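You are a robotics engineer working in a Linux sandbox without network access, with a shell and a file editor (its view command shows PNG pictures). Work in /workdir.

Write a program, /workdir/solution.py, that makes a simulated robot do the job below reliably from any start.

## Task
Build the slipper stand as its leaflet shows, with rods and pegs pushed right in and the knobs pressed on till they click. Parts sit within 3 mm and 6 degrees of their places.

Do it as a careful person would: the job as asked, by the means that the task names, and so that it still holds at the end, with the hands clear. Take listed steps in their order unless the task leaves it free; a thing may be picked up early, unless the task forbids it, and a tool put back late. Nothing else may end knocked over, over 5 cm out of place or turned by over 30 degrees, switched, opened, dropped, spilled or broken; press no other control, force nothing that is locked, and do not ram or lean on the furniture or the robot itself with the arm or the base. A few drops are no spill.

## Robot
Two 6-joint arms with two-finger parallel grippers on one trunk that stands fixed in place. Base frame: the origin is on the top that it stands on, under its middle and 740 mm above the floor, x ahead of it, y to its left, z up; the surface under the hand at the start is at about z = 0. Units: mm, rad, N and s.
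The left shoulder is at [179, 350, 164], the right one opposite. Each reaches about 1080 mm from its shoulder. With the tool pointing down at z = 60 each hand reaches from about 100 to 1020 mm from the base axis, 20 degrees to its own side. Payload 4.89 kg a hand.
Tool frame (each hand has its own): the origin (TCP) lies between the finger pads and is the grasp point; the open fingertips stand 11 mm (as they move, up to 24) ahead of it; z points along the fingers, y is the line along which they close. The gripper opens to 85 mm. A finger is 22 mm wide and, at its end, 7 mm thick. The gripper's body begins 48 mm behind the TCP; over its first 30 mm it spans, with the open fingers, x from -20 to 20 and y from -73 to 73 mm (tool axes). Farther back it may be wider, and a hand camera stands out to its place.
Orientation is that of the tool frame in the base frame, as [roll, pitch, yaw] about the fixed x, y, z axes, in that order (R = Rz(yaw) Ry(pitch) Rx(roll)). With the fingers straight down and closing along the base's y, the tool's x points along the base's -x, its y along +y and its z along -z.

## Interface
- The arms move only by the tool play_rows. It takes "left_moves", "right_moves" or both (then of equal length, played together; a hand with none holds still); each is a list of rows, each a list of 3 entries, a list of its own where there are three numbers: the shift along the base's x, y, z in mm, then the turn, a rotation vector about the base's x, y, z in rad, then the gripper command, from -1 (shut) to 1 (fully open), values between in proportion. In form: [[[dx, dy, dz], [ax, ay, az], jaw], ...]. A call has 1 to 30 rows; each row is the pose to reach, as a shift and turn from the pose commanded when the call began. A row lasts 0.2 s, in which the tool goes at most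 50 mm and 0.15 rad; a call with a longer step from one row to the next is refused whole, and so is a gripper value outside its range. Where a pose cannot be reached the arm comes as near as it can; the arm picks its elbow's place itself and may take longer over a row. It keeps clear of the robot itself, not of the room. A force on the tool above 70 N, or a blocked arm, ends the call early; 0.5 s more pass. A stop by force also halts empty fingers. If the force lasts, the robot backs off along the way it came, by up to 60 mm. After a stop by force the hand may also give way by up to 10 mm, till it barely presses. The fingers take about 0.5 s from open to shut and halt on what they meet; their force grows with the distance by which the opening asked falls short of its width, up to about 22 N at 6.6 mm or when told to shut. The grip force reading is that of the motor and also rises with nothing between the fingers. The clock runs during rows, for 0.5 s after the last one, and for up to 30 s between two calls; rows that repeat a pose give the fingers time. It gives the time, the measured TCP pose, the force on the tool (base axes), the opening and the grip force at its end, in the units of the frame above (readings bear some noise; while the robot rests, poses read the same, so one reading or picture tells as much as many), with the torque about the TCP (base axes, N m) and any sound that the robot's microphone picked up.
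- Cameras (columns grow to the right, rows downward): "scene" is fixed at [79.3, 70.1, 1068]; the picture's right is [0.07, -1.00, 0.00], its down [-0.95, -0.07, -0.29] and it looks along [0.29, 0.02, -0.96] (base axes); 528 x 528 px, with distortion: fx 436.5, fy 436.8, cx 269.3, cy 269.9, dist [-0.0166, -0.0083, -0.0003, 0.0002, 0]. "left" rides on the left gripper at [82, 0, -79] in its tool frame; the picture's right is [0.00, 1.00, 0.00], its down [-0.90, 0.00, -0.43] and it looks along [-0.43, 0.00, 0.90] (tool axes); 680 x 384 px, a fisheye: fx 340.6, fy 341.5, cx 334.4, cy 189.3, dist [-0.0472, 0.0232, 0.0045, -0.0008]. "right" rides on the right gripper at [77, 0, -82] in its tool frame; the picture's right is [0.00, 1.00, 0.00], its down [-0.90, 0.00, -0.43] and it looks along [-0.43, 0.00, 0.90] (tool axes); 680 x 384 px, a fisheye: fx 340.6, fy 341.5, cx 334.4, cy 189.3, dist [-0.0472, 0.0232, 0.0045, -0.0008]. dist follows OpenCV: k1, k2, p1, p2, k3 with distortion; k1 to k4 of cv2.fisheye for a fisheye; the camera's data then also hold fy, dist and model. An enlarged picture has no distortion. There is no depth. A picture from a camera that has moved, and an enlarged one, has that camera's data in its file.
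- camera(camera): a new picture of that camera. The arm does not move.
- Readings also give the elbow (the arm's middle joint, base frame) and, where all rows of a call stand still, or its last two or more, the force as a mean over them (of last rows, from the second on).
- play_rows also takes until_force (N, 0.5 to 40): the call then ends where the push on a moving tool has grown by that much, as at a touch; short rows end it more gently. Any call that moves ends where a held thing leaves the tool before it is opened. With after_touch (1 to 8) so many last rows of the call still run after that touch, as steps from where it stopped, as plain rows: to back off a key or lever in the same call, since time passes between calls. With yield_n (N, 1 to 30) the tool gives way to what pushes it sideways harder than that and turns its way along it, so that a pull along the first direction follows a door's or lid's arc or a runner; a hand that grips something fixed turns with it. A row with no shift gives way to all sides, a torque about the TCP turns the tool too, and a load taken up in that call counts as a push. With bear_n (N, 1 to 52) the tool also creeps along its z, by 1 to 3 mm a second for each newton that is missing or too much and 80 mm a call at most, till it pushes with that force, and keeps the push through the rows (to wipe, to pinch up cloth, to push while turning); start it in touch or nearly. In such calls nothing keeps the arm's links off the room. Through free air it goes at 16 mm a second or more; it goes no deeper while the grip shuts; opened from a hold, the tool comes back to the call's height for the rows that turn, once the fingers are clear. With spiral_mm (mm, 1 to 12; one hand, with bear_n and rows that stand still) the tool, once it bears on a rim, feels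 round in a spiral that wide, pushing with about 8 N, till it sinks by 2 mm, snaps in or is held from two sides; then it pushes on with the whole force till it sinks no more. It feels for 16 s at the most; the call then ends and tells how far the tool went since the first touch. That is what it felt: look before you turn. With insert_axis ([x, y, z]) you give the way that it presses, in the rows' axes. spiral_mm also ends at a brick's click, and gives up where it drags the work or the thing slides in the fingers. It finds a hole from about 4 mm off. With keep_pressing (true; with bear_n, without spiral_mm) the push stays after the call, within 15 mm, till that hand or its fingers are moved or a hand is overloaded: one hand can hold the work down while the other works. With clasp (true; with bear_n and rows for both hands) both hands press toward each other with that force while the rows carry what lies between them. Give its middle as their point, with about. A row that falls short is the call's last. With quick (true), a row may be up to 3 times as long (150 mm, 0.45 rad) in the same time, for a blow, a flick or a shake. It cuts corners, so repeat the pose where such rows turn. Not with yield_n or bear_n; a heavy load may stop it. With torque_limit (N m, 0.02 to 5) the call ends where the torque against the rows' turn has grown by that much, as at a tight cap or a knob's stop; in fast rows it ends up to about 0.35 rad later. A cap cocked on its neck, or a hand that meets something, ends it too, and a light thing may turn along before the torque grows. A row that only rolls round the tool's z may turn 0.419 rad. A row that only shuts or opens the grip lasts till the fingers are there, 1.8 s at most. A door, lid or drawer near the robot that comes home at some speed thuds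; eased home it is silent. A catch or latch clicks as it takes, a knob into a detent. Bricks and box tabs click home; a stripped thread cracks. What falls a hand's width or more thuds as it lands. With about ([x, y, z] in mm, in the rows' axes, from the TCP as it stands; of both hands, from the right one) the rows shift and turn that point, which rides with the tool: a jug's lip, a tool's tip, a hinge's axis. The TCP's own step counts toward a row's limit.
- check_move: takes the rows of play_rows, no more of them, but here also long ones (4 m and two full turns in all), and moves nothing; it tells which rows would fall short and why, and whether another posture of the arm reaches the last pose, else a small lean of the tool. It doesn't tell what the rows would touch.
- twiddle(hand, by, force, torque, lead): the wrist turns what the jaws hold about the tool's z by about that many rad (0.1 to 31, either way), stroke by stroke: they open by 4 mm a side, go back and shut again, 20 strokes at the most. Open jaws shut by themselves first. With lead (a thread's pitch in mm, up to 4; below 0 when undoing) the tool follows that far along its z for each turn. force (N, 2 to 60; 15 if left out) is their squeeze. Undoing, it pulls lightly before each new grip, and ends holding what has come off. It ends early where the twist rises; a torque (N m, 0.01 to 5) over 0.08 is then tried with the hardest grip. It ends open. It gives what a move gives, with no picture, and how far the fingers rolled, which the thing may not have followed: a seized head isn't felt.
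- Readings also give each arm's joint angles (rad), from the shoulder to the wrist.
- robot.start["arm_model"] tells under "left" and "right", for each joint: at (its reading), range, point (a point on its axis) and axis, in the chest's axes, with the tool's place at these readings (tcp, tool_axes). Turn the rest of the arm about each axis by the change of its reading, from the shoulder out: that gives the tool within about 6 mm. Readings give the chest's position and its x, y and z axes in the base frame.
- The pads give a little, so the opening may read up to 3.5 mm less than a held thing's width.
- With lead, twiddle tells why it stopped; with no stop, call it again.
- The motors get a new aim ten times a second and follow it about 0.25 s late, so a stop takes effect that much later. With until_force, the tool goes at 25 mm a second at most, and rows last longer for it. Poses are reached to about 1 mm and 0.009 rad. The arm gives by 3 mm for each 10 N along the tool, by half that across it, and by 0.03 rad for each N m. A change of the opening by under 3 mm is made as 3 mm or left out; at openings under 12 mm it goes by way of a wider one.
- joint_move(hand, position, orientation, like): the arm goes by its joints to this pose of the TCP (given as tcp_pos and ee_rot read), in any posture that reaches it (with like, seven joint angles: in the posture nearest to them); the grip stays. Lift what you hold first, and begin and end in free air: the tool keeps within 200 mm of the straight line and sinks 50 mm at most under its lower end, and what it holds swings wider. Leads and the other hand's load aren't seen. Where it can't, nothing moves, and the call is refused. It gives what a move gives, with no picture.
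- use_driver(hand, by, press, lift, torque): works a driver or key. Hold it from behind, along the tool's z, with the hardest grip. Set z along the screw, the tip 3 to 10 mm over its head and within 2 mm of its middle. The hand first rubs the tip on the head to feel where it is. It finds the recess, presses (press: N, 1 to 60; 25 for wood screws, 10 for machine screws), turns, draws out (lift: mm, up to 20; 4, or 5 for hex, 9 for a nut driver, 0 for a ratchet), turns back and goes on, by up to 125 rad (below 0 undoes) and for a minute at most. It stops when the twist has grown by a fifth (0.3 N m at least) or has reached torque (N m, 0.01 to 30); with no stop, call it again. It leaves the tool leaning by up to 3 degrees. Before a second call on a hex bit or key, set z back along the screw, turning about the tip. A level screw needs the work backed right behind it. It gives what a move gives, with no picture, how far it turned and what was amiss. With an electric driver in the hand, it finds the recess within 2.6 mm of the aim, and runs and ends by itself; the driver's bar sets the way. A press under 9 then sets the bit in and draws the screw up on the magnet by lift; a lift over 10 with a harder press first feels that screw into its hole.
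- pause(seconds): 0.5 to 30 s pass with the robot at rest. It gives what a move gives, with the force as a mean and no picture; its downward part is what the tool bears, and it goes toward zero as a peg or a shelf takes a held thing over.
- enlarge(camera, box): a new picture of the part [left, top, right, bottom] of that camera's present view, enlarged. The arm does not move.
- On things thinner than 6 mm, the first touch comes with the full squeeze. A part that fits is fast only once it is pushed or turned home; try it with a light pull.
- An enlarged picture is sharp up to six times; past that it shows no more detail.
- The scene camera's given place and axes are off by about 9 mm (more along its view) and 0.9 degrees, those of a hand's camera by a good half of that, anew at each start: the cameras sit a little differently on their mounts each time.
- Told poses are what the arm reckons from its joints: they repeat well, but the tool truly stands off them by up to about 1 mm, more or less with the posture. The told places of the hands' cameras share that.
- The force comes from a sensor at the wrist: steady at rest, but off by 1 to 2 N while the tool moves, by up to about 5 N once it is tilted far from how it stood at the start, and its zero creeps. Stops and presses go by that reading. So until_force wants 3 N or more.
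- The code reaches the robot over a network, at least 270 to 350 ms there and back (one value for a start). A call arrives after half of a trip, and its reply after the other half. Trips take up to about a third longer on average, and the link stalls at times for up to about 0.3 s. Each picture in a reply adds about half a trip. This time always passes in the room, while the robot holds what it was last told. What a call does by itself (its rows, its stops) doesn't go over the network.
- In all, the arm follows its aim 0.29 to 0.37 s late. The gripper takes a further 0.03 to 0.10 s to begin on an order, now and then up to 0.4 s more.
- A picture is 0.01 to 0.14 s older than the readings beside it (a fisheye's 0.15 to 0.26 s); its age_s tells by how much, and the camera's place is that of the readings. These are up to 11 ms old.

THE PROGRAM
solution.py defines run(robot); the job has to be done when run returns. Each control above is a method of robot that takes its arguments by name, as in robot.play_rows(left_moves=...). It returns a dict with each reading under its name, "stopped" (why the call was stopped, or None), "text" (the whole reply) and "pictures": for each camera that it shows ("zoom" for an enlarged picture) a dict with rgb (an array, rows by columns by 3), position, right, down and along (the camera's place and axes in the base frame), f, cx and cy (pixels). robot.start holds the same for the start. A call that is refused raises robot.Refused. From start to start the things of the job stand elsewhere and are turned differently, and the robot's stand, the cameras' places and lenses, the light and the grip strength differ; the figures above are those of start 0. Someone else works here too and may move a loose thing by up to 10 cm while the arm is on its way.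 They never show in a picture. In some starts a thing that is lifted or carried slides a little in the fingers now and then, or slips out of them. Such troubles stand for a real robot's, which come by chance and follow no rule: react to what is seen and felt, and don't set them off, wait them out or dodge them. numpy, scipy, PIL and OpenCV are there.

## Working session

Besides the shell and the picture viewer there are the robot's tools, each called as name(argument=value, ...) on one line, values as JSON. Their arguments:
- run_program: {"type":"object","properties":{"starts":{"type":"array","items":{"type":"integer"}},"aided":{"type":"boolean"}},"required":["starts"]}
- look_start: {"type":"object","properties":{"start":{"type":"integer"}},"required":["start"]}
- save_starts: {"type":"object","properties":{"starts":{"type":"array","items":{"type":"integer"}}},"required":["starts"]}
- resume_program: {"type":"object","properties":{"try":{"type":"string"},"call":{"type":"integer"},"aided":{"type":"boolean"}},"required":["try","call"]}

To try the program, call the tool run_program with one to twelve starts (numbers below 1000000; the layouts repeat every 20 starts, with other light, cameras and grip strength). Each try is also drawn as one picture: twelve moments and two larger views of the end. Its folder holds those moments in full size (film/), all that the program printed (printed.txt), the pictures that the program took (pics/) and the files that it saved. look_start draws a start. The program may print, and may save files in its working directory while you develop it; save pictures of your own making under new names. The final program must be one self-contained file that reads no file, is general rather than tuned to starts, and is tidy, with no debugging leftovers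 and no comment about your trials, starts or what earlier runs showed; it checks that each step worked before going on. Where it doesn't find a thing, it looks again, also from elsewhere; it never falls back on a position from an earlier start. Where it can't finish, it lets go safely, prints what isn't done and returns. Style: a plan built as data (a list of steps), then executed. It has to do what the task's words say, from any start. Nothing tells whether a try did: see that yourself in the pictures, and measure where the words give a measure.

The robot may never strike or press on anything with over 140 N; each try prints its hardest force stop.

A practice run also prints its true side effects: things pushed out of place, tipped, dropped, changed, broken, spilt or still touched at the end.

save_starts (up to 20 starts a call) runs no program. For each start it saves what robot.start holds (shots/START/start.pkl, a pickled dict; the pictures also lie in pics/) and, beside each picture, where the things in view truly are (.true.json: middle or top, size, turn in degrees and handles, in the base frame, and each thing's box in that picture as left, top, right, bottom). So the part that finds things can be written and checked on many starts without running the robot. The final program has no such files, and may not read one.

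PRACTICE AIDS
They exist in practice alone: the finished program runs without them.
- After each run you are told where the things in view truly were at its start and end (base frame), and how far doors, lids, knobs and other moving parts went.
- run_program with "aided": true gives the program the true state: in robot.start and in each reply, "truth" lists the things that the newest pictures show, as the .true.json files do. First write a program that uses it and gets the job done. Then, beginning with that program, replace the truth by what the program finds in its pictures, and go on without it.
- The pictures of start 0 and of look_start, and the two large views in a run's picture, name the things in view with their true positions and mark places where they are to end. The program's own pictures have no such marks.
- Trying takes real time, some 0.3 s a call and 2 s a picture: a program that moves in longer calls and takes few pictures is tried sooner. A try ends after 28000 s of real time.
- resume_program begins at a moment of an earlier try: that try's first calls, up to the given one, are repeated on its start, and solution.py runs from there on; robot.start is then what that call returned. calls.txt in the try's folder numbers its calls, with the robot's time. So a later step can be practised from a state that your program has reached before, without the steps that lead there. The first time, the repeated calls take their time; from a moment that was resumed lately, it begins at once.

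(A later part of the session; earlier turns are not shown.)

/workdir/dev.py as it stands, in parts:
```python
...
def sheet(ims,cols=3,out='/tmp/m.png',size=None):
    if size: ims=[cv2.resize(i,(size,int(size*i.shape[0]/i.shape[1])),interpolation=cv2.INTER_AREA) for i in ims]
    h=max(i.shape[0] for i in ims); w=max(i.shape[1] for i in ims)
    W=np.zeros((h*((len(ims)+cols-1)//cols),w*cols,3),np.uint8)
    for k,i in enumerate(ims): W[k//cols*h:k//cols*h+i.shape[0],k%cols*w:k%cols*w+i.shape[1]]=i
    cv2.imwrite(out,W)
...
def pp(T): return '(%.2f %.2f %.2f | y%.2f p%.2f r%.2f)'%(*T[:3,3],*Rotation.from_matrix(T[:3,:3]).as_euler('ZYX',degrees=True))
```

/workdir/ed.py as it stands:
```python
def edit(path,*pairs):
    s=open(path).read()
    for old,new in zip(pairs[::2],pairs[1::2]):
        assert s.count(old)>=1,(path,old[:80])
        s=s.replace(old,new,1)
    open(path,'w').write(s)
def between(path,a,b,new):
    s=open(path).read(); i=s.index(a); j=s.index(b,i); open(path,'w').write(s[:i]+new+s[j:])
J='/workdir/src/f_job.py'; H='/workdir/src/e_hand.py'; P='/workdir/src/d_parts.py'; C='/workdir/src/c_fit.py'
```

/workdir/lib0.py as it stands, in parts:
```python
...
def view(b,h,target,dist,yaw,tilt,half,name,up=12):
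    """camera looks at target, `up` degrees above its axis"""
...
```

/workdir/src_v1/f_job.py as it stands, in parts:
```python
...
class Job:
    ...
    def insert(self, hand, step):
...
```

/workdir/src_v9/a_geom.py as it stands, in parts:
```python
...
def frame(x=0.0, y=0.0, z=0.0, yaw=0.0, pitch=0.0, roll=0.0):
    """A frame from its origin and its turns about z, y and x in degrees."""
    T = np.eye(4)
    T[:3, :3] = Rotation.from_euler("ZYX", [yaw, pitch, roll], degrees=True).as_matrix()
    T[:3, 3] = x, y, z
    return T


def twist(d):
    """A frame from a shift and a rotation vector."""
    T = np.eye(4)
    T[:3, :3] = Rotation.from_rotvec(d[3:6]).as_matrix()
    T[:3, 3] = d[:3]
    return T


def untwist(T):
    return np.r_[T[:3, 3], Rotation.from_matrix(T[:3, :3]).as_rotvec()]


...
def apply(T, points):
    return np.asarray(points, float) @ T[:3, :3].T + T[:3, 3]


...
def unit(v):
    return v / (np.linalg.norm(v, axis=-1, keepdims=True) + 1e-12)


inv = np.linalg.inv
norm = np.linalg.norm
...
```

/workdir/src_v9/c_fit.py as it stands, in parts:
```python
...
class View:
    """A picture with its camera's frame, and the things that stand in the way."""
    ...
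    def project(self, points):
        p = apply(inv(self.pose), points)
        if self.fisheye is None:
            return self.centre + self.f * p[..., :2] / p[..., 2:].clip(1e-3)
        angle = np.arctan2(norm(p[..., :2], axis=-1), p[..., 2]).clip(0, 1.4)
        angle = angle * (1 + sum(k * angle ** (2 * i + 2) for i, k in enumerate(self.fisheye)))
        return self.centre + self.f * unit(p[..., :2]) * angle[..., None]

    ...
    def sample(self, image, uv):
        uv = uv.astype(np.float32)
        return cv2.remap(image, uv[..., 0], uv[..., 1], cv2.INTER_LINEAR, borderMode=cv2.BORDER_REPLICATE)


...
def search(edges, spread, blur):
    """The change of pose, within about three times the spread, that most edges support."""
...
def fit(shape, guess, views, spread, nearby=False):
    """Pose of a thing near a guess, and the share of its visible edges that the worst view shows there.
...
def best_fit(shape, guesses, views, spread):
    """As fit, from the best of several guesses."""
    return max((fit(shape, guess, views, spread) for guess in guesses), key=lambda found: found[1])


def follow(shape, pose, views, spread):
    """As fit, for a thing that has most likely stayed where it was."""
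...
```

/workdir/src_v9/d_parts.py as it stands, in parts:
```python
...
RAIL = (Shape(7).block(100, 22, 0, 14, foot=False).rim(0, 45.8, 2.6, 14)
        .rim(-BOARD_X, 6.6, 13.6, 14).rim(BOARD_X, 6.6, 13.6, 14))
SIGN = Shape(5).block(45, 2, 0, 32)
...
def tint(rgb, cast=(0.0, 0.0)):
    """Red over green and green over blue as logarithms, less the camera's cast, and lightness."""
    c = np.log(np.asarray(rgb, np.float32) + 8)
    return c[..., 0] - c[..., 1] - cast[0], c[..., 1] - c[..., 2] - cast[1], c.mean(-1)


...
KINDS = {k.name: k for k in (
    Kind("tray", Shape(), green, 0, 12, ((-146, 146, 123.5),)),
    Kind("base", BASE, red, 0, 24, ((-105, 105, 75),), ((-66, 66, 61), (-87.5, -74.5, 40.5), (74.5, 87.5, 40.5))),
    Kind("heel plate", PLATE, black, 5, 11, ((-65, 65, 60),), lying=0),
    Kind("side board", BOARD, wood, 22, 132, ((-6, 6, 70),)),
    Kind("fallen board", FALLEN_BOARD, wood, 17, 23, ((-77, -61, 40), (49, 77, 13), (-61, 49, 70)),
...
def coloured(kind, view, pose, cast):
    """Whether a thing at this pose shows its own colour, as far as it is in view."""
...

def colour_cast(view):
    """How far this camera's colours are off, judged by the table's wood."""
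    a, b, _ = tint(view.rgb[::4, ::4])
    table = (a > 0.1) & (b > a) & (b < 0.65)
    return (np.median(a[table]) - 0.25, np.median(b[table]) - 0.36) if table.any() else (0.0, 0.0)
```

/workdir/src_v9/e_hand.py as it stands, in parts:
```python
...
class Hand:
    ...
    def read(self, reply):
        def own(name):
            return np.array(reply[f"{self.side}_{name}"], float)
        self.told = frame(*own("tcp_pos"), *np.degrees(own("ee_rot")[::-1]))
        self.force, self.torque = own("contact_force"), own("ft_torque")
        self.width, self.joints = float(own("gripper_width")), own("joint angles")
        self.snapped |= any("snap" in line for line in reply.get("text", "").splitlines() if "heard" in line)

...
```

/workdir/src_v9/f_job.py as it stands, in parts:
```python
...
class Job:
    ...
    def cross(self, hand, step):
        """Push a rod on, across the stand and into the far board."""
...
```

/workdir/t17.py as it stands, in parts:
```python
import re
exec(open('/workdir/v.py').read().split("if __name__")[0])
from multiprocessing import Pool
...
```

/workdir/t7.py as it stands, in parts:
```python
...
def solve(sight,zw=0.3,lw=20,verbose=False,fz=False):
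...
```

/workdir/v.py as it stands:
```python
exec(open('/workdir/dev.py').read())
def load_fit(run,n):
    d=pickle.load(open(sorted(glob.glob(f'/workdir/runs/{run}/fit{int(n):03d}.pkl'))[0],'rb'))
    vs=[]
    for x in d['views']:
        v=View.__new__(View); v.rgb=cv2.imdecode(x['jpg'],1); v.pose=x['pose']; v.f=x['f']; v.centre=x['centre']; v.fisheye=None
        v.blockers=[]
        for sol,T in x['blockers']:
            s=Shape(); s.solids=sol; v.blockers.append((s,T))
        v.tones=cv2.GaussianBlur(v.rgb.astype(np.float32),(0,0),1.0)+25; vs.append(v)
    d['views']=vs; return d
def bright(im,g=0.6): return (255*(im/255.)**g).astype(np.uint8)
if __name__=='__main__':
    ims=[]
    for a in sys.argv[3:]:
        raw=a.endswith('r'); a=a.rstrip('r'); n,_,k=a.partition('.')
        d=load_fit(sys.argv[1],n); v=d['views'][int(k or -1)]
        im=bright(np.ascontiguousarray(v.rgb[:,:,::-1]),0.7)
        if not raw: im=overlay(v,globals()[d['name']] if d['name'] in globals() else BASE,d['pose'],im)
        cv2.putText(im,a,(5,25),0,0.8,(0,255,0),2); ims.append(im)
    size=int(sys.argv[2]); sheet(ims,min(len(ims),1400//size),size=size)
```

View /tmp/m.png

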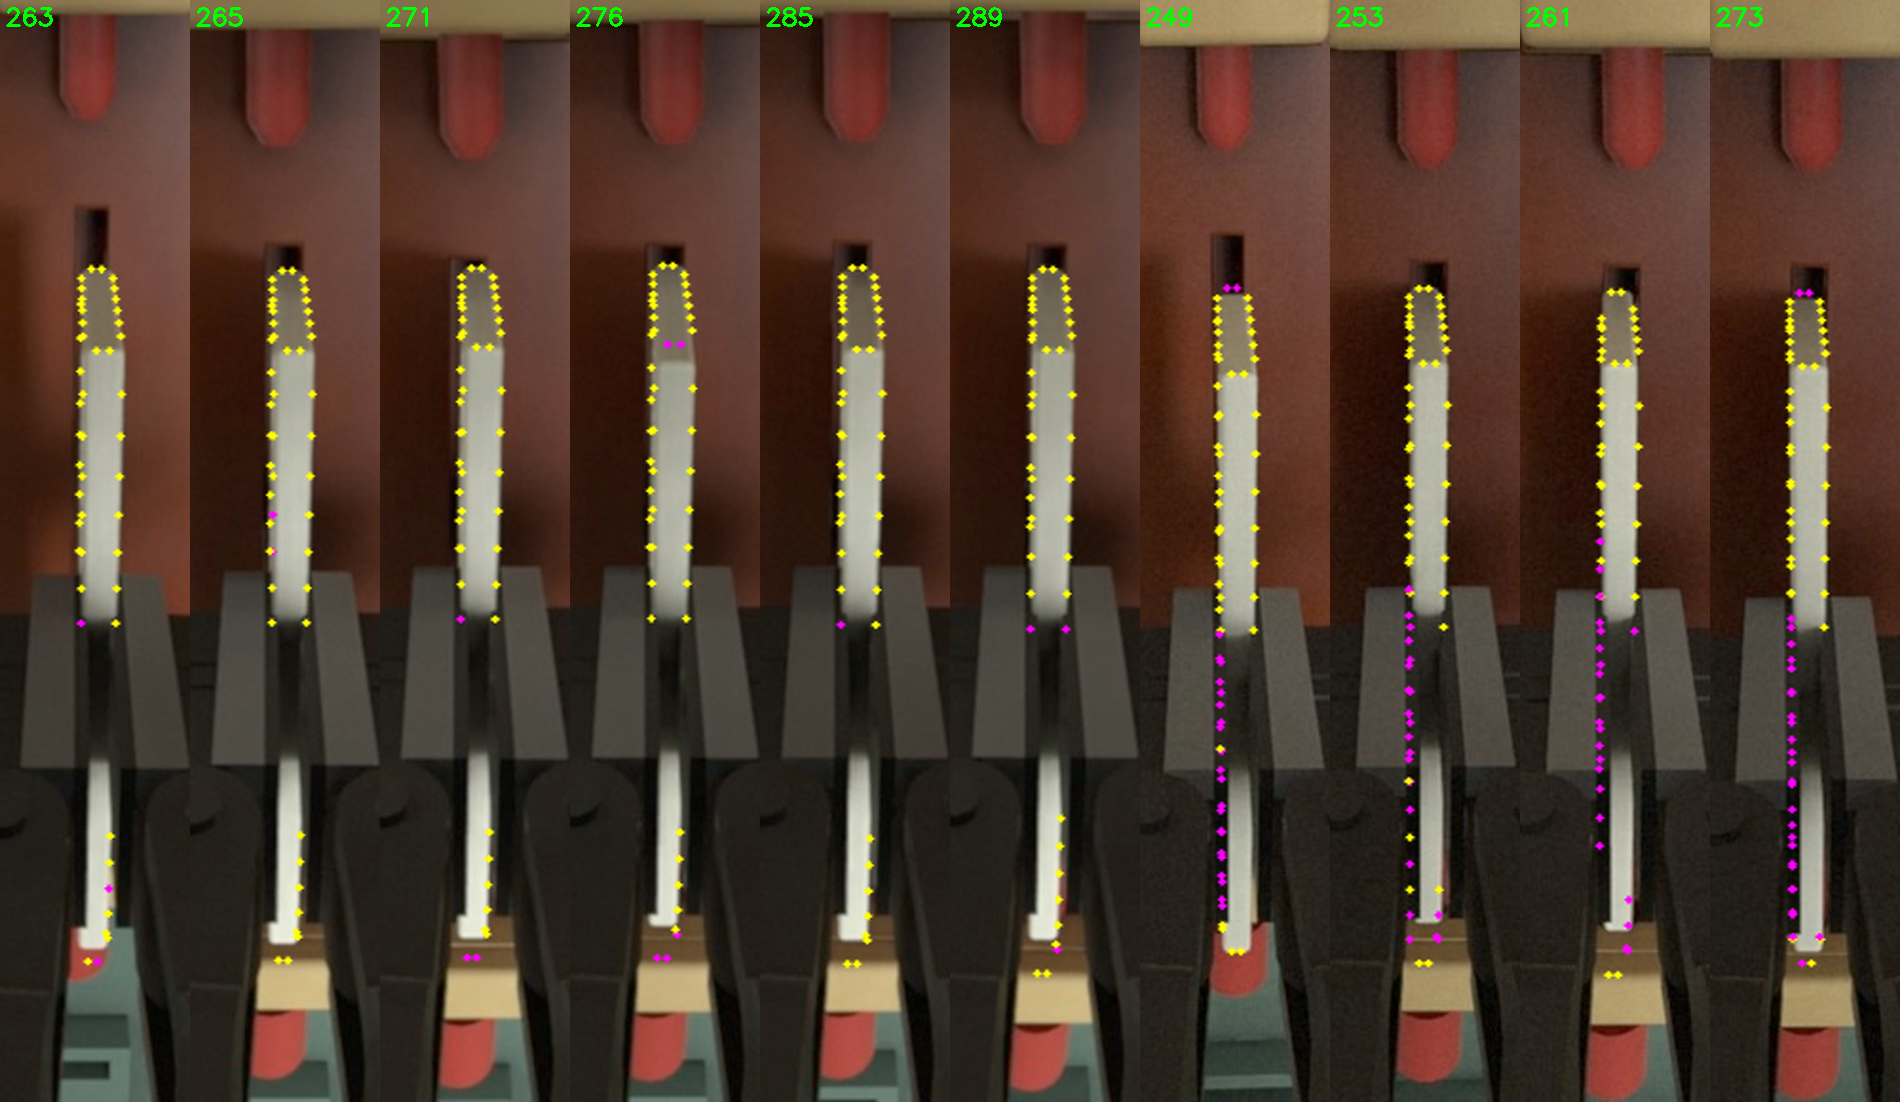

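```bash
cd /workdir; cat > /tmp/e.py <<'EOF'
import sys; sys.path.insert(0,'/workdir')
from ed import *
edit(P,'''def colour_cast(view):''','''def edge_on(view, pose):
    """The pose of a sign that is seen edge on, from the three corners at which its white falls off."""
    x, y = np.meshgrid(np.arange(-60, 66, 0.1), (-0.7, 0, 0.7))
    blue = view.sample(view.tones, view.project(apply(pose, np.dstack([x, y, 0 * x + 32]))))[..., 2].mean(0)
    x, eye = x[0], apply(inv(pose), view.eye)
    fall = np.convolve(blue, np.repeat([-1, 1], 4), "same") * np.sign(x)

    def end(low, high):
        return x[(fall * (x > low) * (x < high)).argmax()]

    top = end(40, 50)
    seen = np.array([(end(-58, -28), 0, 32), (top, 0, 32), (end(top + 5, top + 12), 0, 32)])
    corners, across = np.array([(-45, 0, 32), (45, 0, 32), (45, 0, 0)]), unit(np.cross(seen - eye, (0, 1, 0)))
    lever = np.c_[across[:, [0, 2]], np.cross(corners, across)[:, 1]]
    dx, dz, pitch = np.linalg.solve(lever, ((seen - corners) * across).sum(1))
    return pose @ twist(np.array([dx, 0, dz, 0, pitch, 0]))


def colour_cast(view):''')
EOF
python /tmp/e.py; cat > /tmp/c.py <<'EOF'
exec(open('/workdir/v.py').read().split("if __name__")[0])
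import re
from multiprocessing import Pool
def one(f):
    t=open(f).read(); run=f.split('/')[-2]
    if '=== step 13' not in t: return ''
    L=t[t.index('=== step 13'):].split('\n'); out=[]; last=None
    for i,l in enumerate(L):
        m=re.match(r'\s+fit(\d+) SIGN',l)
        if m: n=m[1]
        if l.startswith('load'): last=n; lz=float(re.search(r'\(\S+ \S+ (\S+)\|',l)[1])
        if l.startswith('part'):
            d=load_fit(run,last); v=d['views'][0]
            res=[]
            for g in (frame(),frame(1,0,5,0,2),frame(-1,0,-5,0,-2)):
                p=edge_on(v,d['pose']@g); p=edge_on(v,p)
                q,s=fit(SIGN,p,[v],(1.5,0.5,1.5,0.3,1.5,0.5),nearby=True)
                res.append((untwist(inv(d['pose'])@p),untwist(inv(d['pose'])@q),s))
            a,b,s=res[0]
            out.append('(%.1f %.1f p%.1f|%.1f %.1f p%.1f ~%.1f) g%s'%(a[0],a[2],np.degrees(a[4]),b[0],b[2],np.degrees(b[4]),np.ptp([r[1][2] for r in res]),l.split()[-1]))
        if l.startswith('spiral'): out.append('S'+l.split()[-1])
    return run+' '+' '.join(out[:9])
with Pool(4) as P:
    for r in P.map(one,sorted(glob.glob('/workdir/runs/0[35]*/printed.txt'))):
        if r: print(r)
EOF
python /tmp/c.py
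```

```text
032_start1 (-0.0 -0.0 p0.1|-0.1 -0.1 p0.1 ~0.1) g0.3
032_start16 (-0.1 -0.1 p0.2|-0.0 -0.0 p0.1 ~0.0) g-0.2
034_start0 (-0.7 -2.9 p-0.2|-0.7 -2.9 p-0.3 ~0.0) g3.0 S2.1
034_start17 (-0.1 -0.1 p0.2|-0.0 -0.0 p0.1 ~0.1) g7.7 S-1.2
034_start18 (-0.0 -0.1 p0.1|0.0 -0.0 p-0.0 ~0.0) g8.9 S0.4
034_start19 (1.5 5.9 p1.0|1.4 5.8 p1.1 ~0.0) g-0.1
034_start2 (0.1 0.0 p-0.0|-0.1 -0.1 p0.0 ~0.1) g0.1
036_start23 (-0.1 -0.2 p0.2|-0.1 -0.2 p0.1 ~0.1) g-0.2
036_start24 (-0.1 -1.0 p-0.3|-0.3 -1.2 p-0.2 ~0.0) g0.8
036_start25 (0.0 -0.0 p0.1|-0.0 0.1 p0.1 ~0.1) g0.0
036_start26 (0.2 0.2 p-0.1|0.0 0.0 p-0.0 ~0.1) g-0.1
036_start27 (0.0 0.0 p0.1|0.0 0.0 p0.0 ~0.1) g-0.2
036_start28 (-0.2 -0.4 p0.2|-0.1 -0.2 p0.2 ~0.0) g0.3
036_start30 (-0.1 -0.2 p0.1|0.0 -0.0 p0.0 ~0.1) g0.3
036_start31 (0.0 0.3 p0.2|0.1 0.5 p0.1 ~0.1) g6.1 S-1.7
036_start32 (0.1 0.1 p0.0|-0.1 -0.1 p0.1 ~0.1) g-0.5
036_start33 (0.1 -0.0 p0.0|0.0 -0.0 p0.0 ~0.1) g-0.1
036_start34 (1.3 6.5 p0.7|1.2 6.4 p0.8 ~0.0) g-0.6
037_start20 (-1.8 -8.2 p-1.0|-1.7 -8.0 p-1.2 ~0.2) g8.1 S7.6 (-1.6 -8.7 p-1.4|-1.7 -8.8 p-1.4 ~0.1) g6.8 S5.6 (-1.6 -8.8 p-1.4|-1.7 -8.8 p-1.3 ~0.1) g6.1 S5.2 (-2.1 -4.1 p1.1|-2.0 -4.0 p0.8 ~0.1) g11.2 S7.4 (-6.2 -6.3 p0.1|-6.3 -6.5 p0.2 ~7.4) g10.5
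037_start21 (-0.8 -0.9 p0.6|-0.9 -0.9 p0.6 ~0.2) g0.8
037_start22 (0.2 0.1 p-0.2|0.0 -0.1 p-0.0 ~0.1) g-0.1
037_start35 (-0.1 -0.2 p0.1|-0.1 -0.1 p0.1 ~0.1) g0.3
037_start36 (-0.1 -0.3 p0.2|-0.1 -0.1 p0.1 ~0.0) g-0.4
037_start37 (-0.4 -0.6 p0.4|-0.2 -0.3 p0.2 ~0.1) g0.7
037_start38 (-0.3 -0.4 p0.3|-0.2 -0.2 p0.2 ~0.1) g0.1
037_start39 (0.1 0.1 p0.1|-0.1 -0.1 p0.1 ~0.2) g-0.2
037_start45 (0.1 0.0 p-0.0|0.0 0.0 p-0.0 ~6.7) g-0.4
037_start48 (0.0 -0.1 p0.1|-0.0 -0.1 p0.1 ~0.1) g-0.1
037_start49 (-0.1 -0.2 p0.2|-0.1 -0.2 p0.1 ~0.1) g0.5
037_start54 (-0.1 -0.1 p0.0|0.0 -0.0 p-0.0 ~0.1) g-0.1
039_start40 (-0.1 -0.3 p0.1|-0.2 -0.3 p0.1 ~0.1) g8.1 S0.1
039_start41 (-0.1 -0.0 p0.2|-0.0 -0.0 p-0.0 ~0.1) g-0.4
039_start42 (-0.8 -2.3 p0.1|-0.6 -2.2 p0.0 ~0.0) g2.3
039_start43 (0.0 -0.1 p0.0|-0.0 -0.1 p-0.0 ~0.1) g-0.2
039_start44 (-0.3 -1.6 p-0.1|-0.4 -1.5 p-0.2 ~0.3) g8.9 S1.0
039_start46 (0.0 -0.1 p0.0|-0.0 -0.1 p0.0 ~0.1) g-0.2
039_start47 (-0.1 -0.1 p0.2|-0.1 -0.1 p0.2 ~0.1) g0.1
039_start50 (-0.4 -0.4 p0.3|-0.4 -0.4 p0.3 ~0.1) g8.8 S0.2
039_start51 (0.2 0.2 p-0.0|0.0 0.1 p-0.0 ~0.1) g0.3
039_start52 (-0.0 -0.2 p0.1|-0.0 -0.0 p0.0 ~0.1) g8.6 S-0.1
039_start53 (-0.9 -1.0 p0.7|-0.7 -0.7 p0.5 ~0.1) g1.1
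039_start55 (-0.3 -1.1 p0.0|-0.2 -1.0 p-0.2 ~0.1) g1.1
051_start9 (-0.0 -0.1 p0.1|-0.0 -0.0 p0.0 ~0.1) g-0.2
052_start114 
052_start117 (1.3 5.7 p1.1|1.2 5.7 p1.1 ~0.1) g-0.5
052_start12 (-0.1 -0.2 p0.2|0.0 0.0 p-0.0 ~0.1) g0.2
052_start14 (-0.7 -0.9 p0.6|-0.3 -0.5 p0.3 ~1.0) g0.4
052_start34 (-0.0 -0.1 p0.2|-0.1 -0.1 p-0.0 ~0.1) g0.1
052_start5 (0.1 0.0 p0.1|-0.0 0.0 p0.0 ~0.1) g9.0 S0.6
053_start114 (-0.1 -0.2 p0.2|-0.1 -0.1 p0.0 ~0.1) g0.3
054_start114 (0.1 0.0 p0.1|-0.1 -0.1 p0.1 ~0.0) g0.5
055_start200 (-0.0 -0.1 p-0.0|0.1 0.1 p-0.1 ~0.1) g-0.2
055_start201 (0.1 0.1 p-0.1|0.1 0.1 p-0.1 ~0.1) g-0.1
055_start202 (0.1 0.1 p0.1|0.0 0.1 p0.0 ~0.1) g0.2
055_start203 (0.1 0.0 p0.1|-0.0 -0.0 p-0.0 ~0.1) g0.3
055_start204 (-0.7 -3.1 p-0.4|-0.6 -3.0 p-0.6 ~0.0) g3.5 S3.2 (-0.7 -3.5 p-0.6|-0.7 -3.5 p-0.6 ~0.1) g11.7 S7.8 (-0.2 -4.0 p-3.7|-0.1 -3.8 p-3.7 ~0.1) g14.8 S5.0 (-1.0 -5.0 p-1.1|-1.0 -4.9 p-1.2 ~0.1) g6.4 S5.3 (-1.3 -4.7 p-0.2|-1.2 -4.6 p-0.4 ~0.1) g4.9
055_start205 (-0.4 -0.6 p0.4|-0.4 -0.4 p0.3 ~0.1) g0.6
055_start206 (-1.1 -3.8 p-0.4|-1.0 -3.7 p-0.5 ~0.1) g3.6 S2.7 (-0.9 -3.4 p-0.4|-0.9 -3.2 p-0.6 ~0.1) g3.4 S2.8 (-0.8 -3.0 p-0.4|-0.8 -3.0 p-0.5 ~0.0) g2.9 S2.3
055_start207 (-0.3 -0.8 p0.2|-0.1 -0.5 p0.0 ~0.2) g0.8
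055_start208 (-0.0 -0.1 p0.1|0.0 -0.0 p-0.1 ~0.0) g-0.6
055_start209 (-0.0 -0.2 p0.1|-0.0 -0.1 p-0.1 ~0.2) g0.5
055_start214 (0.0 -0.1 p0.0|-0.0 -0.0 p0.0 ~0.1) g7.9 S0.1
055_start217 (0.1 0.3 p0.1|0.1 0.5 p0.0 ~0.2) g-0.7
056_start210 (0.1 0.0 p0.1|0.0 0.0 p-0.0 ~0.1) g8.4 S-0.2
056_start211 (0.1 0.1 p0.0|-0.0 -0.0 p0.1 ~0.1) g-0.2
056_start212 (-1.3 -5.3 p-0.8|-1.2 -4.9 p-0.7 ~0.1) g5.3 S4.3
056_start213 (-0.2 -0.3 p0.2|-0.1 -0.1 p0.2 ~0.0) g8.0 S-0.3
056_start215 (-0.1 -0.1 p0.2|-0.0 0.0 p-0.0 ~0.1) g-0.3
056_start218 (0.0 0.1 p0.1|0.0 0.1 p0.1 ~0.0) g7.0 S-0.8
056_start219 (-0.3 -0.4 p0.2|-0.3 -0.3 p0.2 ~0.0) g8.3 S-0.1
056_start224 (-0.2 -0.3 p0.2|0.0 -0.0 p0.0 ~0.1) g0.0
056_start226 (0.1 -0.0 p-0.0|0.0 -0.0 p-0.1 ~0.1) g0.3
056_start234 (-0.6 -0.7 p0.6|-0.6 -0.7 p0.6 ~0.2) g0.5
056_start237 (-0.0 -0.1 p-0.0|-0.0 -0.0 p-0.1 ~0.1) g-0.5
```

```bash
cd /workdir; cat > /tmp/c2.py <<'EOF'
exec(open('/workdir/v.py').read().split("if __name__")[0])
import re
ims=[]
for run in ['034_start19','036_start34','052_start117','037_start45','052_start14','037_start20','055_start204','056_start234']:
    t=open(f'/workdir/runs/{run}/printed.txt').read()
    for l in t[t.index('=== step 13'):].split('\n'):
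        m=re.match(r'\s+fit(\d+) SIGN',l)
        if m: n=m[1]
        if l.startswith('part'): break
    d=load_fit(run,n); v=d['views'][0]
    x,y=np.meshgrid(np.arange(-65,-15,0.1),np.arange(-5,5,0.1))
    im=v.sample(v.rgb,v.project(apply(d['pose'],np.dstack([x,y,0*x+32]))))
    pl=np.zeros((130,500,3),np.uint8)
    for c,col in enumerate([(0,0,255),(0,255,0),(255,100,100)]):
        cv2.polylines(pl,[np.c_[np.arange(500),129-im[43:57,:,c].mean(0)/2].astype(np.int32)],False,col)
    im=np.vstack([im[:,:,::-1],pl]); cv2.putText(im,run,(5,20),0,0.6,(0,255,0),2); ims.append(im)
sheet(ims,3)
EOF
python /tmp/c2.py
```

```text
(no output)
```

View /tmp/m.png

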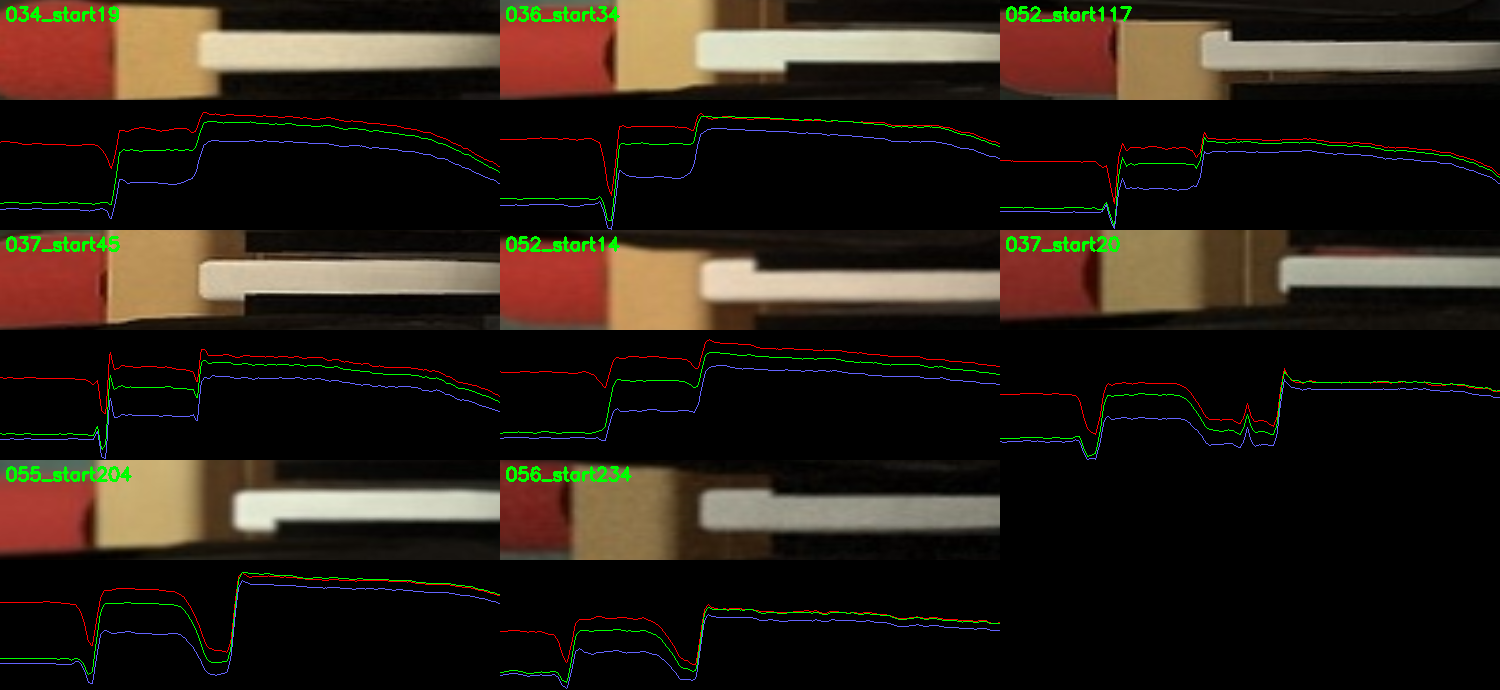

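```bash
cd /workdir; sed -i 's/fall = np.convolve(blue, np.repeat/fall = np.convolve(blue ** 2, np.repeat/' src/d_parts.py; python /tmp/c.py | awk '{print}' | grep -E "\|-?[1-9]\.[0-9] |\|\S+ -?[1-9]|~[1-9]" | cut -c1-200; ls runs/064_start300/pics | head -12; cat runs/064_start300/pics/768_zoom.json
```

```text
034_start0 (-0.8 -3.1 p-0.3|-0.8 -3.1 p-0.2 ~0.1) g3.0 S2.1
036_start24 (-0.3 -1.3 p-0.3|-0.3 -1.2 p-0.1 ~0.1) g0.8
037_start20 (-1.9 -8.5 p-0.9|-1.8 -8.2 p-1.1 ~0.0) g8.1 S7.6 (-1.9 -9.1 p-1.4|-1.8 -8.9 p-1.3 ~0.0) g6.8 S5.6 (-1.8 -9.2 p-1.3|-1.7 -8.9 p-1.3 ~0.0) g6.1 S5.2 (-2.2 -4.3 p0.9|-2.0 -4.0 p0.9 ~0.1) g11.
039_start42 (-0.8 -2.4 p-0.1|-0.6 -2.1 p-0.0 ~0.1) g2.3
039_start44 (-0.3 -1.6 p-0.3|-0.3 -1.5 p-0.1 ~0.0) g8.9 S1.0
039_start55 (-0.3 -1.1 p-0.1|-0.2 -1.0 p-0.2 ~0.2) g1.1
052_start14 (-1.8 -1.9 p1.4|-1.5 -1.6 p1.2 ~1.3) g0.4
055_start204 (-0.8 -3.3 p-0.6|-0.6 -3.0 p-0.5 ~0.1) g3.5 S3.2 (-1.0 -4.0 p-0.4|-0.8 -3.6 p-0.5 ~0.1) g11.7 S7.8 (-0.5 -4.5 p-3.4|-0.2 -4.0 p-3.6 ~0.0) g14.8 S5.0 (-1.3 -5.4 p-1.0|-1.0 -5.0 p-1.1 ~0.0)
055_start206 (-1.2 -4.0 p-0.5|-1.1 -3.6 p-0.5 ~0.0) g3.6 S2.7 (-1.0 -3.5 p-0.6|-0.9 -3.3 p-0.5 ~0.0) g3.4 S2.8 (-0.9 -3.2 p-0.3|-0.8 -3.0 p-0.4 ~0.2) g2.9 S2.3
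056_start212 (-1.3 -5.4 p-0.9|-1.2 -5.0 p-0.8 ~0.2) g5.3 S4.3
000_left.json
000_left.png
000_right.json
000_right.png
000_scene.json
000_scene.png
005_zoom.json
005_zoom.png
009_zoom.json
009_zoom.png
013_zoom.json
013_zoom.png
{"position": [267.1, 113.4, 372.7], "right": [0.0627, 0.9981, 0.0015], "down": [0.8321, -0.0531, 0.5521], "along": [0.5511, -0.0334, -0.8338], "f": 469.6, "cx": 336.2, "cy": 403.1, "age_s": 0.21}
```

```bash
cd /workdir; cat > /tmp/e.py <<'EOF'
import sys; sys.path.insert(0,'/workdir')
from ed import *
between(P,'def edge_on(','def colour_cast(','''def edge_on(view, pose):
    """The pose of a sign that is seen edge on, from the three corners at which its white falls off."""
    x, y = np.meshgrid(np.arange(-60, 66, 0.1), (-0.7, 0, 0.7))
    blue = view.sample(view.tones, view.project(apply(pose, np.dstack([x, y, 0 * x + 32]))))[..., 2].mean(0)
    x, eye = x[0], apply(inv(pose), view.eye)

    def end(tone, low, high):
        return x[(np.convolve(tone, np.repeat([-1, 1], 4), "same") * np.sign(x) * (x > low) * (x < high)).argmax()]

    far, top = end(blue ** 2, -58, -28), end(blue, 40, 50)
    seen = np.array([(far, 0, 32), (top, 0, 32), (end(np.log(blue), top + 5, top + 12), 0, 32)])
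    corners, across = np.array([(-45, 0, 32), (45, 0, 32), (45, 0, 0)]), unit(np.cross(seen - eye, (0, 1, 0)))
    lever = np.c_[across[:, [0, 2]], np.cross(corners, across)[:, 1]]
    dx, dz, pitch = np.linalg.solve(lever, ((seen - corners) * across).sum(1))
    return pose @ twist(np.array([dx, 0, dz, 0, pitch, 0]))


''')
EOF
python /tmp/e.py; python /tmp/c.py | grep -E "\|-?[1-9]\.[0-9] |\|\S+ -?([1-9]|0.[6-9])|~([1-9]|0.[4-9])" | cut -c1-200
cat > /tmp/c3.py <<'EOF'
exec(open('/workdir/v.py').read().split("if __name__")[0])
import json
def pic(f):
    j=json.load(open(f[:-3]+'json')); j['rgb']=cv2.imread(f)[:,:,::-1].copy(); return View(j)
for run,ns,st in (('064_start300',(768,771,773,776,761),frame(400,115,0,-94)),('064_start310',(613,617,619,638,642),frame(381,120,0,-88))):
    fs=sorted(glob.glob(f'/workdir/runs/{run}/pics/*_zoom.png'))
    cast=colour_cast(pic(fs[1])); print(run,'cast',cast)
    for n in ns:
        v=pic(f'/workdir/runs/{run}/pics/{n}_zoom.png')
        rail,s=best_fit(RAIL,[st@frame(a,b,134) for a in(-5,5) for b in (-5,5)],[v],(4,4,4,1,1,1))
        v.blockers=[(RAIL,rail)]; seat=rail@frame(z=5)
        for spread in ((3,1,1,.3,.5,.5),(1,.5,.3,.3,2,.3)):
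            p,sh=follow(SIGN,seat,[v],spread)
            pts=apply(p,[(x,0,32) for x in range(-27,28,9)])
            a,b,l=tint(v.sample(v.rgb,v.project(pts[None])),cast)
            print(n,'rail %.2f'%s,pp(inv(seat)@p),'%.2f'%sh,coloured(KINDS['sign'],v,p,cast),'%.2f %.2f %.2f'%(a.mean(),b.mean(),l.mean()-np.median(tint(v.rgb[::8,::8])[2])))
EOF
python /tmp/c3.py
```

```text
034_start0 (-0.6 -2.9 p-0.4|-0.7 -2.9 p-0.4 ~0.1) g3.0 S2.1
036_start24 (-0.0 -1.1 p-0.3|-0.2 -1.0 p-0.2 ~0.1) g0.8
037_start20 (-1.6 -8.1 p-1.2|-1.6 -7.9 p-1.3 ~0.1) g8.1 S7.6 (-1.6 -8.9 p-1.5|-1.8 -8.9 p-1.3 ~0.0) g6.8 S5.6 (-1.4 -8.7 p-1.6|-1.6 -8.8 p-1.4 ~0.1) g6.1 S5.2 (-1.9 -4.1 p0.8|-2.0 -4.0 p0.9 ~0.1) g11.
037_start21 (-0.9 -1.1 p0.6|-1.0 -1.0 p0.7 ~0.1) g0.8
039_start42 (-0.6 -2.2 p-0.1|-0.5 -2.1 p-0.1 ~0.0) g2.3
039_start44 (-0.1 -1.4 p-0.3|-0.3 -1.3 p-0.2 ~0.0) g8.9 S1.0
039_start53 (-0.7 -1.0 p0.5|-0.7 -0.7 p0.4 ~0.0) g1.1
039_start55 (-0.3 -1.1 p-0.0|-0.2 -1.0 p-0.2 ~0.0) g1.1
052_start14 (-0.7 -0.9 p0.6|-0.3 -0.5 p0.3 ~1.2) g0.4
055_start204 (-0.5 -3.1 p-0.6|-0.6 -3.0 p-0.6 ~0.1) g3.5 S3.2 (-0.7 -3.7 p-0.7|-0.8 -3.6 p-0.6 ~0.1) g11.7 S7.8 (-0.0 -4.0 p-3.7|0.1 -3.6 p-3.8 ~0.1) g14.8 S5.0 (-0.8 -4.9 p-1.3|-0.9 -4.8 p-1.2 ~0.0) 
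055_start206 (-0.9 -3.7 p-0.6|-1.0 -3.5 p-0.6 ~0.1) g3.6 S2.7 (-0.7 -3.2 p-0.6|-0.8 -3.2 p-0.6 ~0.0) g3.4 S2.8 (-0.6 -2.9 p-0.5|-0.7 -2.9 p-0.5 ~0.1) g2.9 S2.3
056_start212 (-1.3 -5.5 p-0.8|-1.2 -5.1 p-0.8 ~0.3) g5.3 S4.3
056_start234 (-0.6 -0.9 p0.6|-0.7 -0.7 p0.5 ~0.1) g0.5
064_start300 cast (np.float32(0.023293495), np.float32(0.023486257))
768 rail 0.81 (0.32 -0.26 -0.04 | y-0.05 p-0.06 r0.06) 1.00 True 0.05 0.15 0.48
768 rail 0.81 (0.33 -0.25 -0.04 | y-0.04 p-0.08 r0.09) 1.00 True 0.05 0.15 0.48
771 rail 0.83 (0.41 -0.32 -0.20 | y-0.07 p0.01 r0.06) 1.00 True 0.05 0.16 0.50
771 rail 0.83 (0.40 -0.35 -0.09 | y-0.02 p0.07 r0.12) 1.00 True 0.05 0.16 0.50
773 rail 0.80 (0.44 -0.16 -0.23 | y-0.16 p0.04 r0.07) 0.93 True 0.06 0.17 0.39
773 rail 0.80 (0.50 -0.23 -0.07 | y-0.05 p0.24 r0.11) 0.96 True 0.06 0.17 0.39
776 rail 0.80 (0.76 -0.49 0.47 | y-0.03 p0.00 r0.06) 1.00 True 0.05 0.15 0.44
776 rail 0.80 (0.79 -0.25 0.06 | y-0.06 p-0.02 r0.07) 1.00 True 0.05 0.15 0.44
761 rail 0.78 (0.66 -0.62 0.57 | y-0.04 p-0.05 r0.06) 1.00 True 0.05 0.16 0.44
761 rail 0.78 (0.69 -0.31 0.07 | y-0.09 p-0.15 r0.07) 1.00 True 0.05 0.16 0.44
064_start310 cast (np.float32(-0.008164406), np.float32(0.0046430826))
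613 rail 0.70 (-0.26 -0.13 0.30 | y-0.19 p0.09 r-0.00) 0.52 True 0.08 0.18 0.20
613 rail 0.70 (1.76 1.88 0.50 | y0.22 p-4.85 r-0.37) 0.80 True 0.04 0.17 0.46
617 rail 0.77 (0.58 0.13 0.19 | y-0.01 p0.01 r0.00) 0.49 True 0.08 0.19 0.16
617 rail 0.77 (1.52 1.81 0.38 | y0.30 p-5.09 r-0.31) 0.86 True 0.05 0.18 0.35
619 rail 0.76 (-0.27 0.39 -0.03 | y-0.01 p0.10 r-0.01) 0.42 True 0.08 0.18 0.15
619 rail 0.76 (1.67 2.16 0.50 | y0.27 p-5.14 r-0.44) 0.82 True 0.04 0.17 0.40
638 rail 0.70 (-1.11 3.68 2.37 | y-0.04 p-0.03 r-0.19) 0.56 True 0.18 0.25 0.04
638 rail 0.70 (0.11 -0.28 0.02 | y0.24 p-5.41 r0.01) 0.78 True 0.10 0.17 0.09
642 rail 0.79 (0.54 0.22 0.34 | y-0.01 p-0.00 r0.01) 0.49 True 0.08 0.19 0.15
642 rail 0.79 (1.43 2.01 0.43 | y0.39 p-4.78 r-0.40) 0.80 True 0.05 0.18 0.35
```

```bash
cd /workdir; cat > /tmp/c4.py <<'EOF'
exec(open('/workdir/v.py').read().split("if __name__")[0])
import re
from multiprocessing import Pool
def one(f):
    t=open(f).read(); run=f.split('/')[-2]
    if '=== step 13' not in t: return []
    L=t[t.index('=== step 13'):].split('\n'); out=[]; first=None
    for i,l in enumerate(L):
        m=re.match(r'\s+fit(\d+) SIGN~',l)
        if m: n=m[1]
        if l.startswith('is sign'):
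            d=load_fit(run,n); v=d['views'][0]; seat=d['guess']
            base=list(v.blockers)
            v.blockers=base+[(SIGN,seat)]
            rail,rs=follow(RAIL,seat@frame(z=-5),[v],(2,1,0.5,0.1,0.1,0.5))
            v.blockers=base+[(RAIL,seat@frame(z=-5))]
            s2=rail@frame(z=5)
            p,sh=follow(SIGN,s2,[v],(1,.5,.3,.3,2,.3))
            off=norm(apply(p,SIGN.corners)-apply(s2,SIGN.corners),axis=1).max()
            out.append((off,sh,rs,run,n,pp(inv(seat)@s2),pp(inv(s2)@p)))
    return out
with Pool(4) as P: R=sum(P.map(one,sorted(glob.glob('/workdir/runs/0[35]*/printed.txt'))),[])
print(len(R))
for key in (lambda r:-r[0],lambda r:r[1],lambda r:r[2]):
    for r in sorted(R,key=key)[:7]: print('%.1f %.2f %.2f'%r[:3],*r[3:])
    print()
EOF
python /tmp/c4.py
```

```text
180
1.8 0.92 0.83 039_start52 289 (-0.20 0.44 0.25 | y0.20 p-0.01 r-0.01) (-1.21 0.40 0.05 | y-0.01 p-0.73 r-0.01)
1.6 1.00 0.82 039_start52 313 (-0.30 0.52 -0.16 | y0.20 p0.00 r-0.03) (-1.48 0.43 0.13 | y-0.08 p0.21 r-0.04)
1.5 0.91 0.89 055_start214 264 (-0.19 0.60 0.08 | y0.25 p-0.00 r-0.01) (-0.74 0.01 0.08 | y0.21 p-0.95 r-0.01)
1.4 1.00 0.91 055_start214 261 (-0.38 0.69 -0.09 | y0.16 p0.02 r0.00) (-0.69 0.09 -0.01 | y0.08 p-0.94 r0.03)
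1.4 1.00 0.86 036_start30 304 (0.44 0.03 0.16 | y0.23 p-0.00 r-0.00) (1.18 -0.08 0.03 | y-0.04 p0.33 r0.06)
1.4 0.91 0.77 039_start52 292 (0.20 0.60 0.37 | y0.00 p-0.00 r0.02) (-1.20 0.32 0.15 | y0.00 p-0.17 r-0.03)
1.3 1.00 0.85 056_start212 319 (-0.33 0.53 0.33 | y0.07 p-0.00 r-0.01) (-1.12 0.29 -0.00 | y-0.05 p-0.28 r0.01)

0.3 0.84 0.91 037_start35 320 (0.05 0.18 -0.33 | y-0.08 p-0.00 r-0.01) (-0.16 -0.07 0.11 | y-0.01 p0.19 r0.03)
0.8 0.85 0.84 037_start49 264 (-0.12 0.85 0.04 | y0.06 p0.00 r0.00) (-0.27 -0.00 0.07 | y-0.01 p0.83 r0.02)
0.8 0.85 0.84 056_start234 268 (0.55 0.07 -0.21 | y0.06 p-0.02 r0.00) (0.65 0.39 0.00 | y-0.08 p0.05 r-0.03)
0.8 0.89 0.85 036_start30 331 (0.48 0.20 -0.19 | y0.21 p-0.03 r0.00) (0.37 0.02 -0.06 | y-0.14 p0.50 r0.05)
0.8 0.91 0.88 036_start30 307 (0.49 0.11 -0.21 | y0.14 p-0.02 r0.01) (0.47 0.02 -0.07 | y-0.17 p0.40 r0.06)
0.6 0.91 0.90 032_start16 245 (-0.00 -0.48 -0.40 | y0.47 p-0.02 r0.00) (-0.50 -0.12 0.03 | y-0.04 p-0.03 r0.06)
1.5 0.91 0.89 055_start214 264 (-0.19 0.60 0.08 | y0.25 p-0.00 r-0.01) (-0.74 0.01 0.08 | y0.21 p-0.95 r-0.01)

1.4 0.91 0.77 039_start52 292 (0.20 0.60 0.37 | y0.00 p-0.00 r0.02) (-1.20 0.32 0.15 | y0.00 p-0.17 r-0.03)
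0.6 1.00 0.78 034_start18 231 (0.32 0.60 0.00 | y0.09 p-0.01 r0.03) (-0.51 0.27 0.07 | y-0.07 p0.15 r-0.01)
0.6 1.00 0.80 056_start210 238 (-0.31 0.95 -0.03 | y-0.12 p0.01 r0.03) (0.07 0.54 0.01 | y-0.04 p0.08 r-0.05)
0.6 0.96 0.80 039_start46 272 (0.45 -0.03 -0.09 | y0.15 p-0.01 r0.01) (0.38 0.06 -0.07 | y-0.11 p0.23 r0.03)
0.5 1.00 0.80 034_start0 221 (0.03 -0.16 -0.29 | y0.50 p-0.01 r0.02) (-0.23 0.41 0.02 | y-0.02 p-0.14 r-0.02)
0.6 1.00 0.81 037_start45 251 (0.26 -0.78 0.02 | y-0.20 p0.00 r0.00) (0.11 -0.43 -0.22 | y-0.01 p0.02 r0.15)
0.5 1.00 0.81 056_start210 218 (-0.33 1.08 -0.21 | y-0.10 p0.01 r0.00) (-0.02 0.44 -0.04 | y-0.01 p0.09 r-0.01)
```

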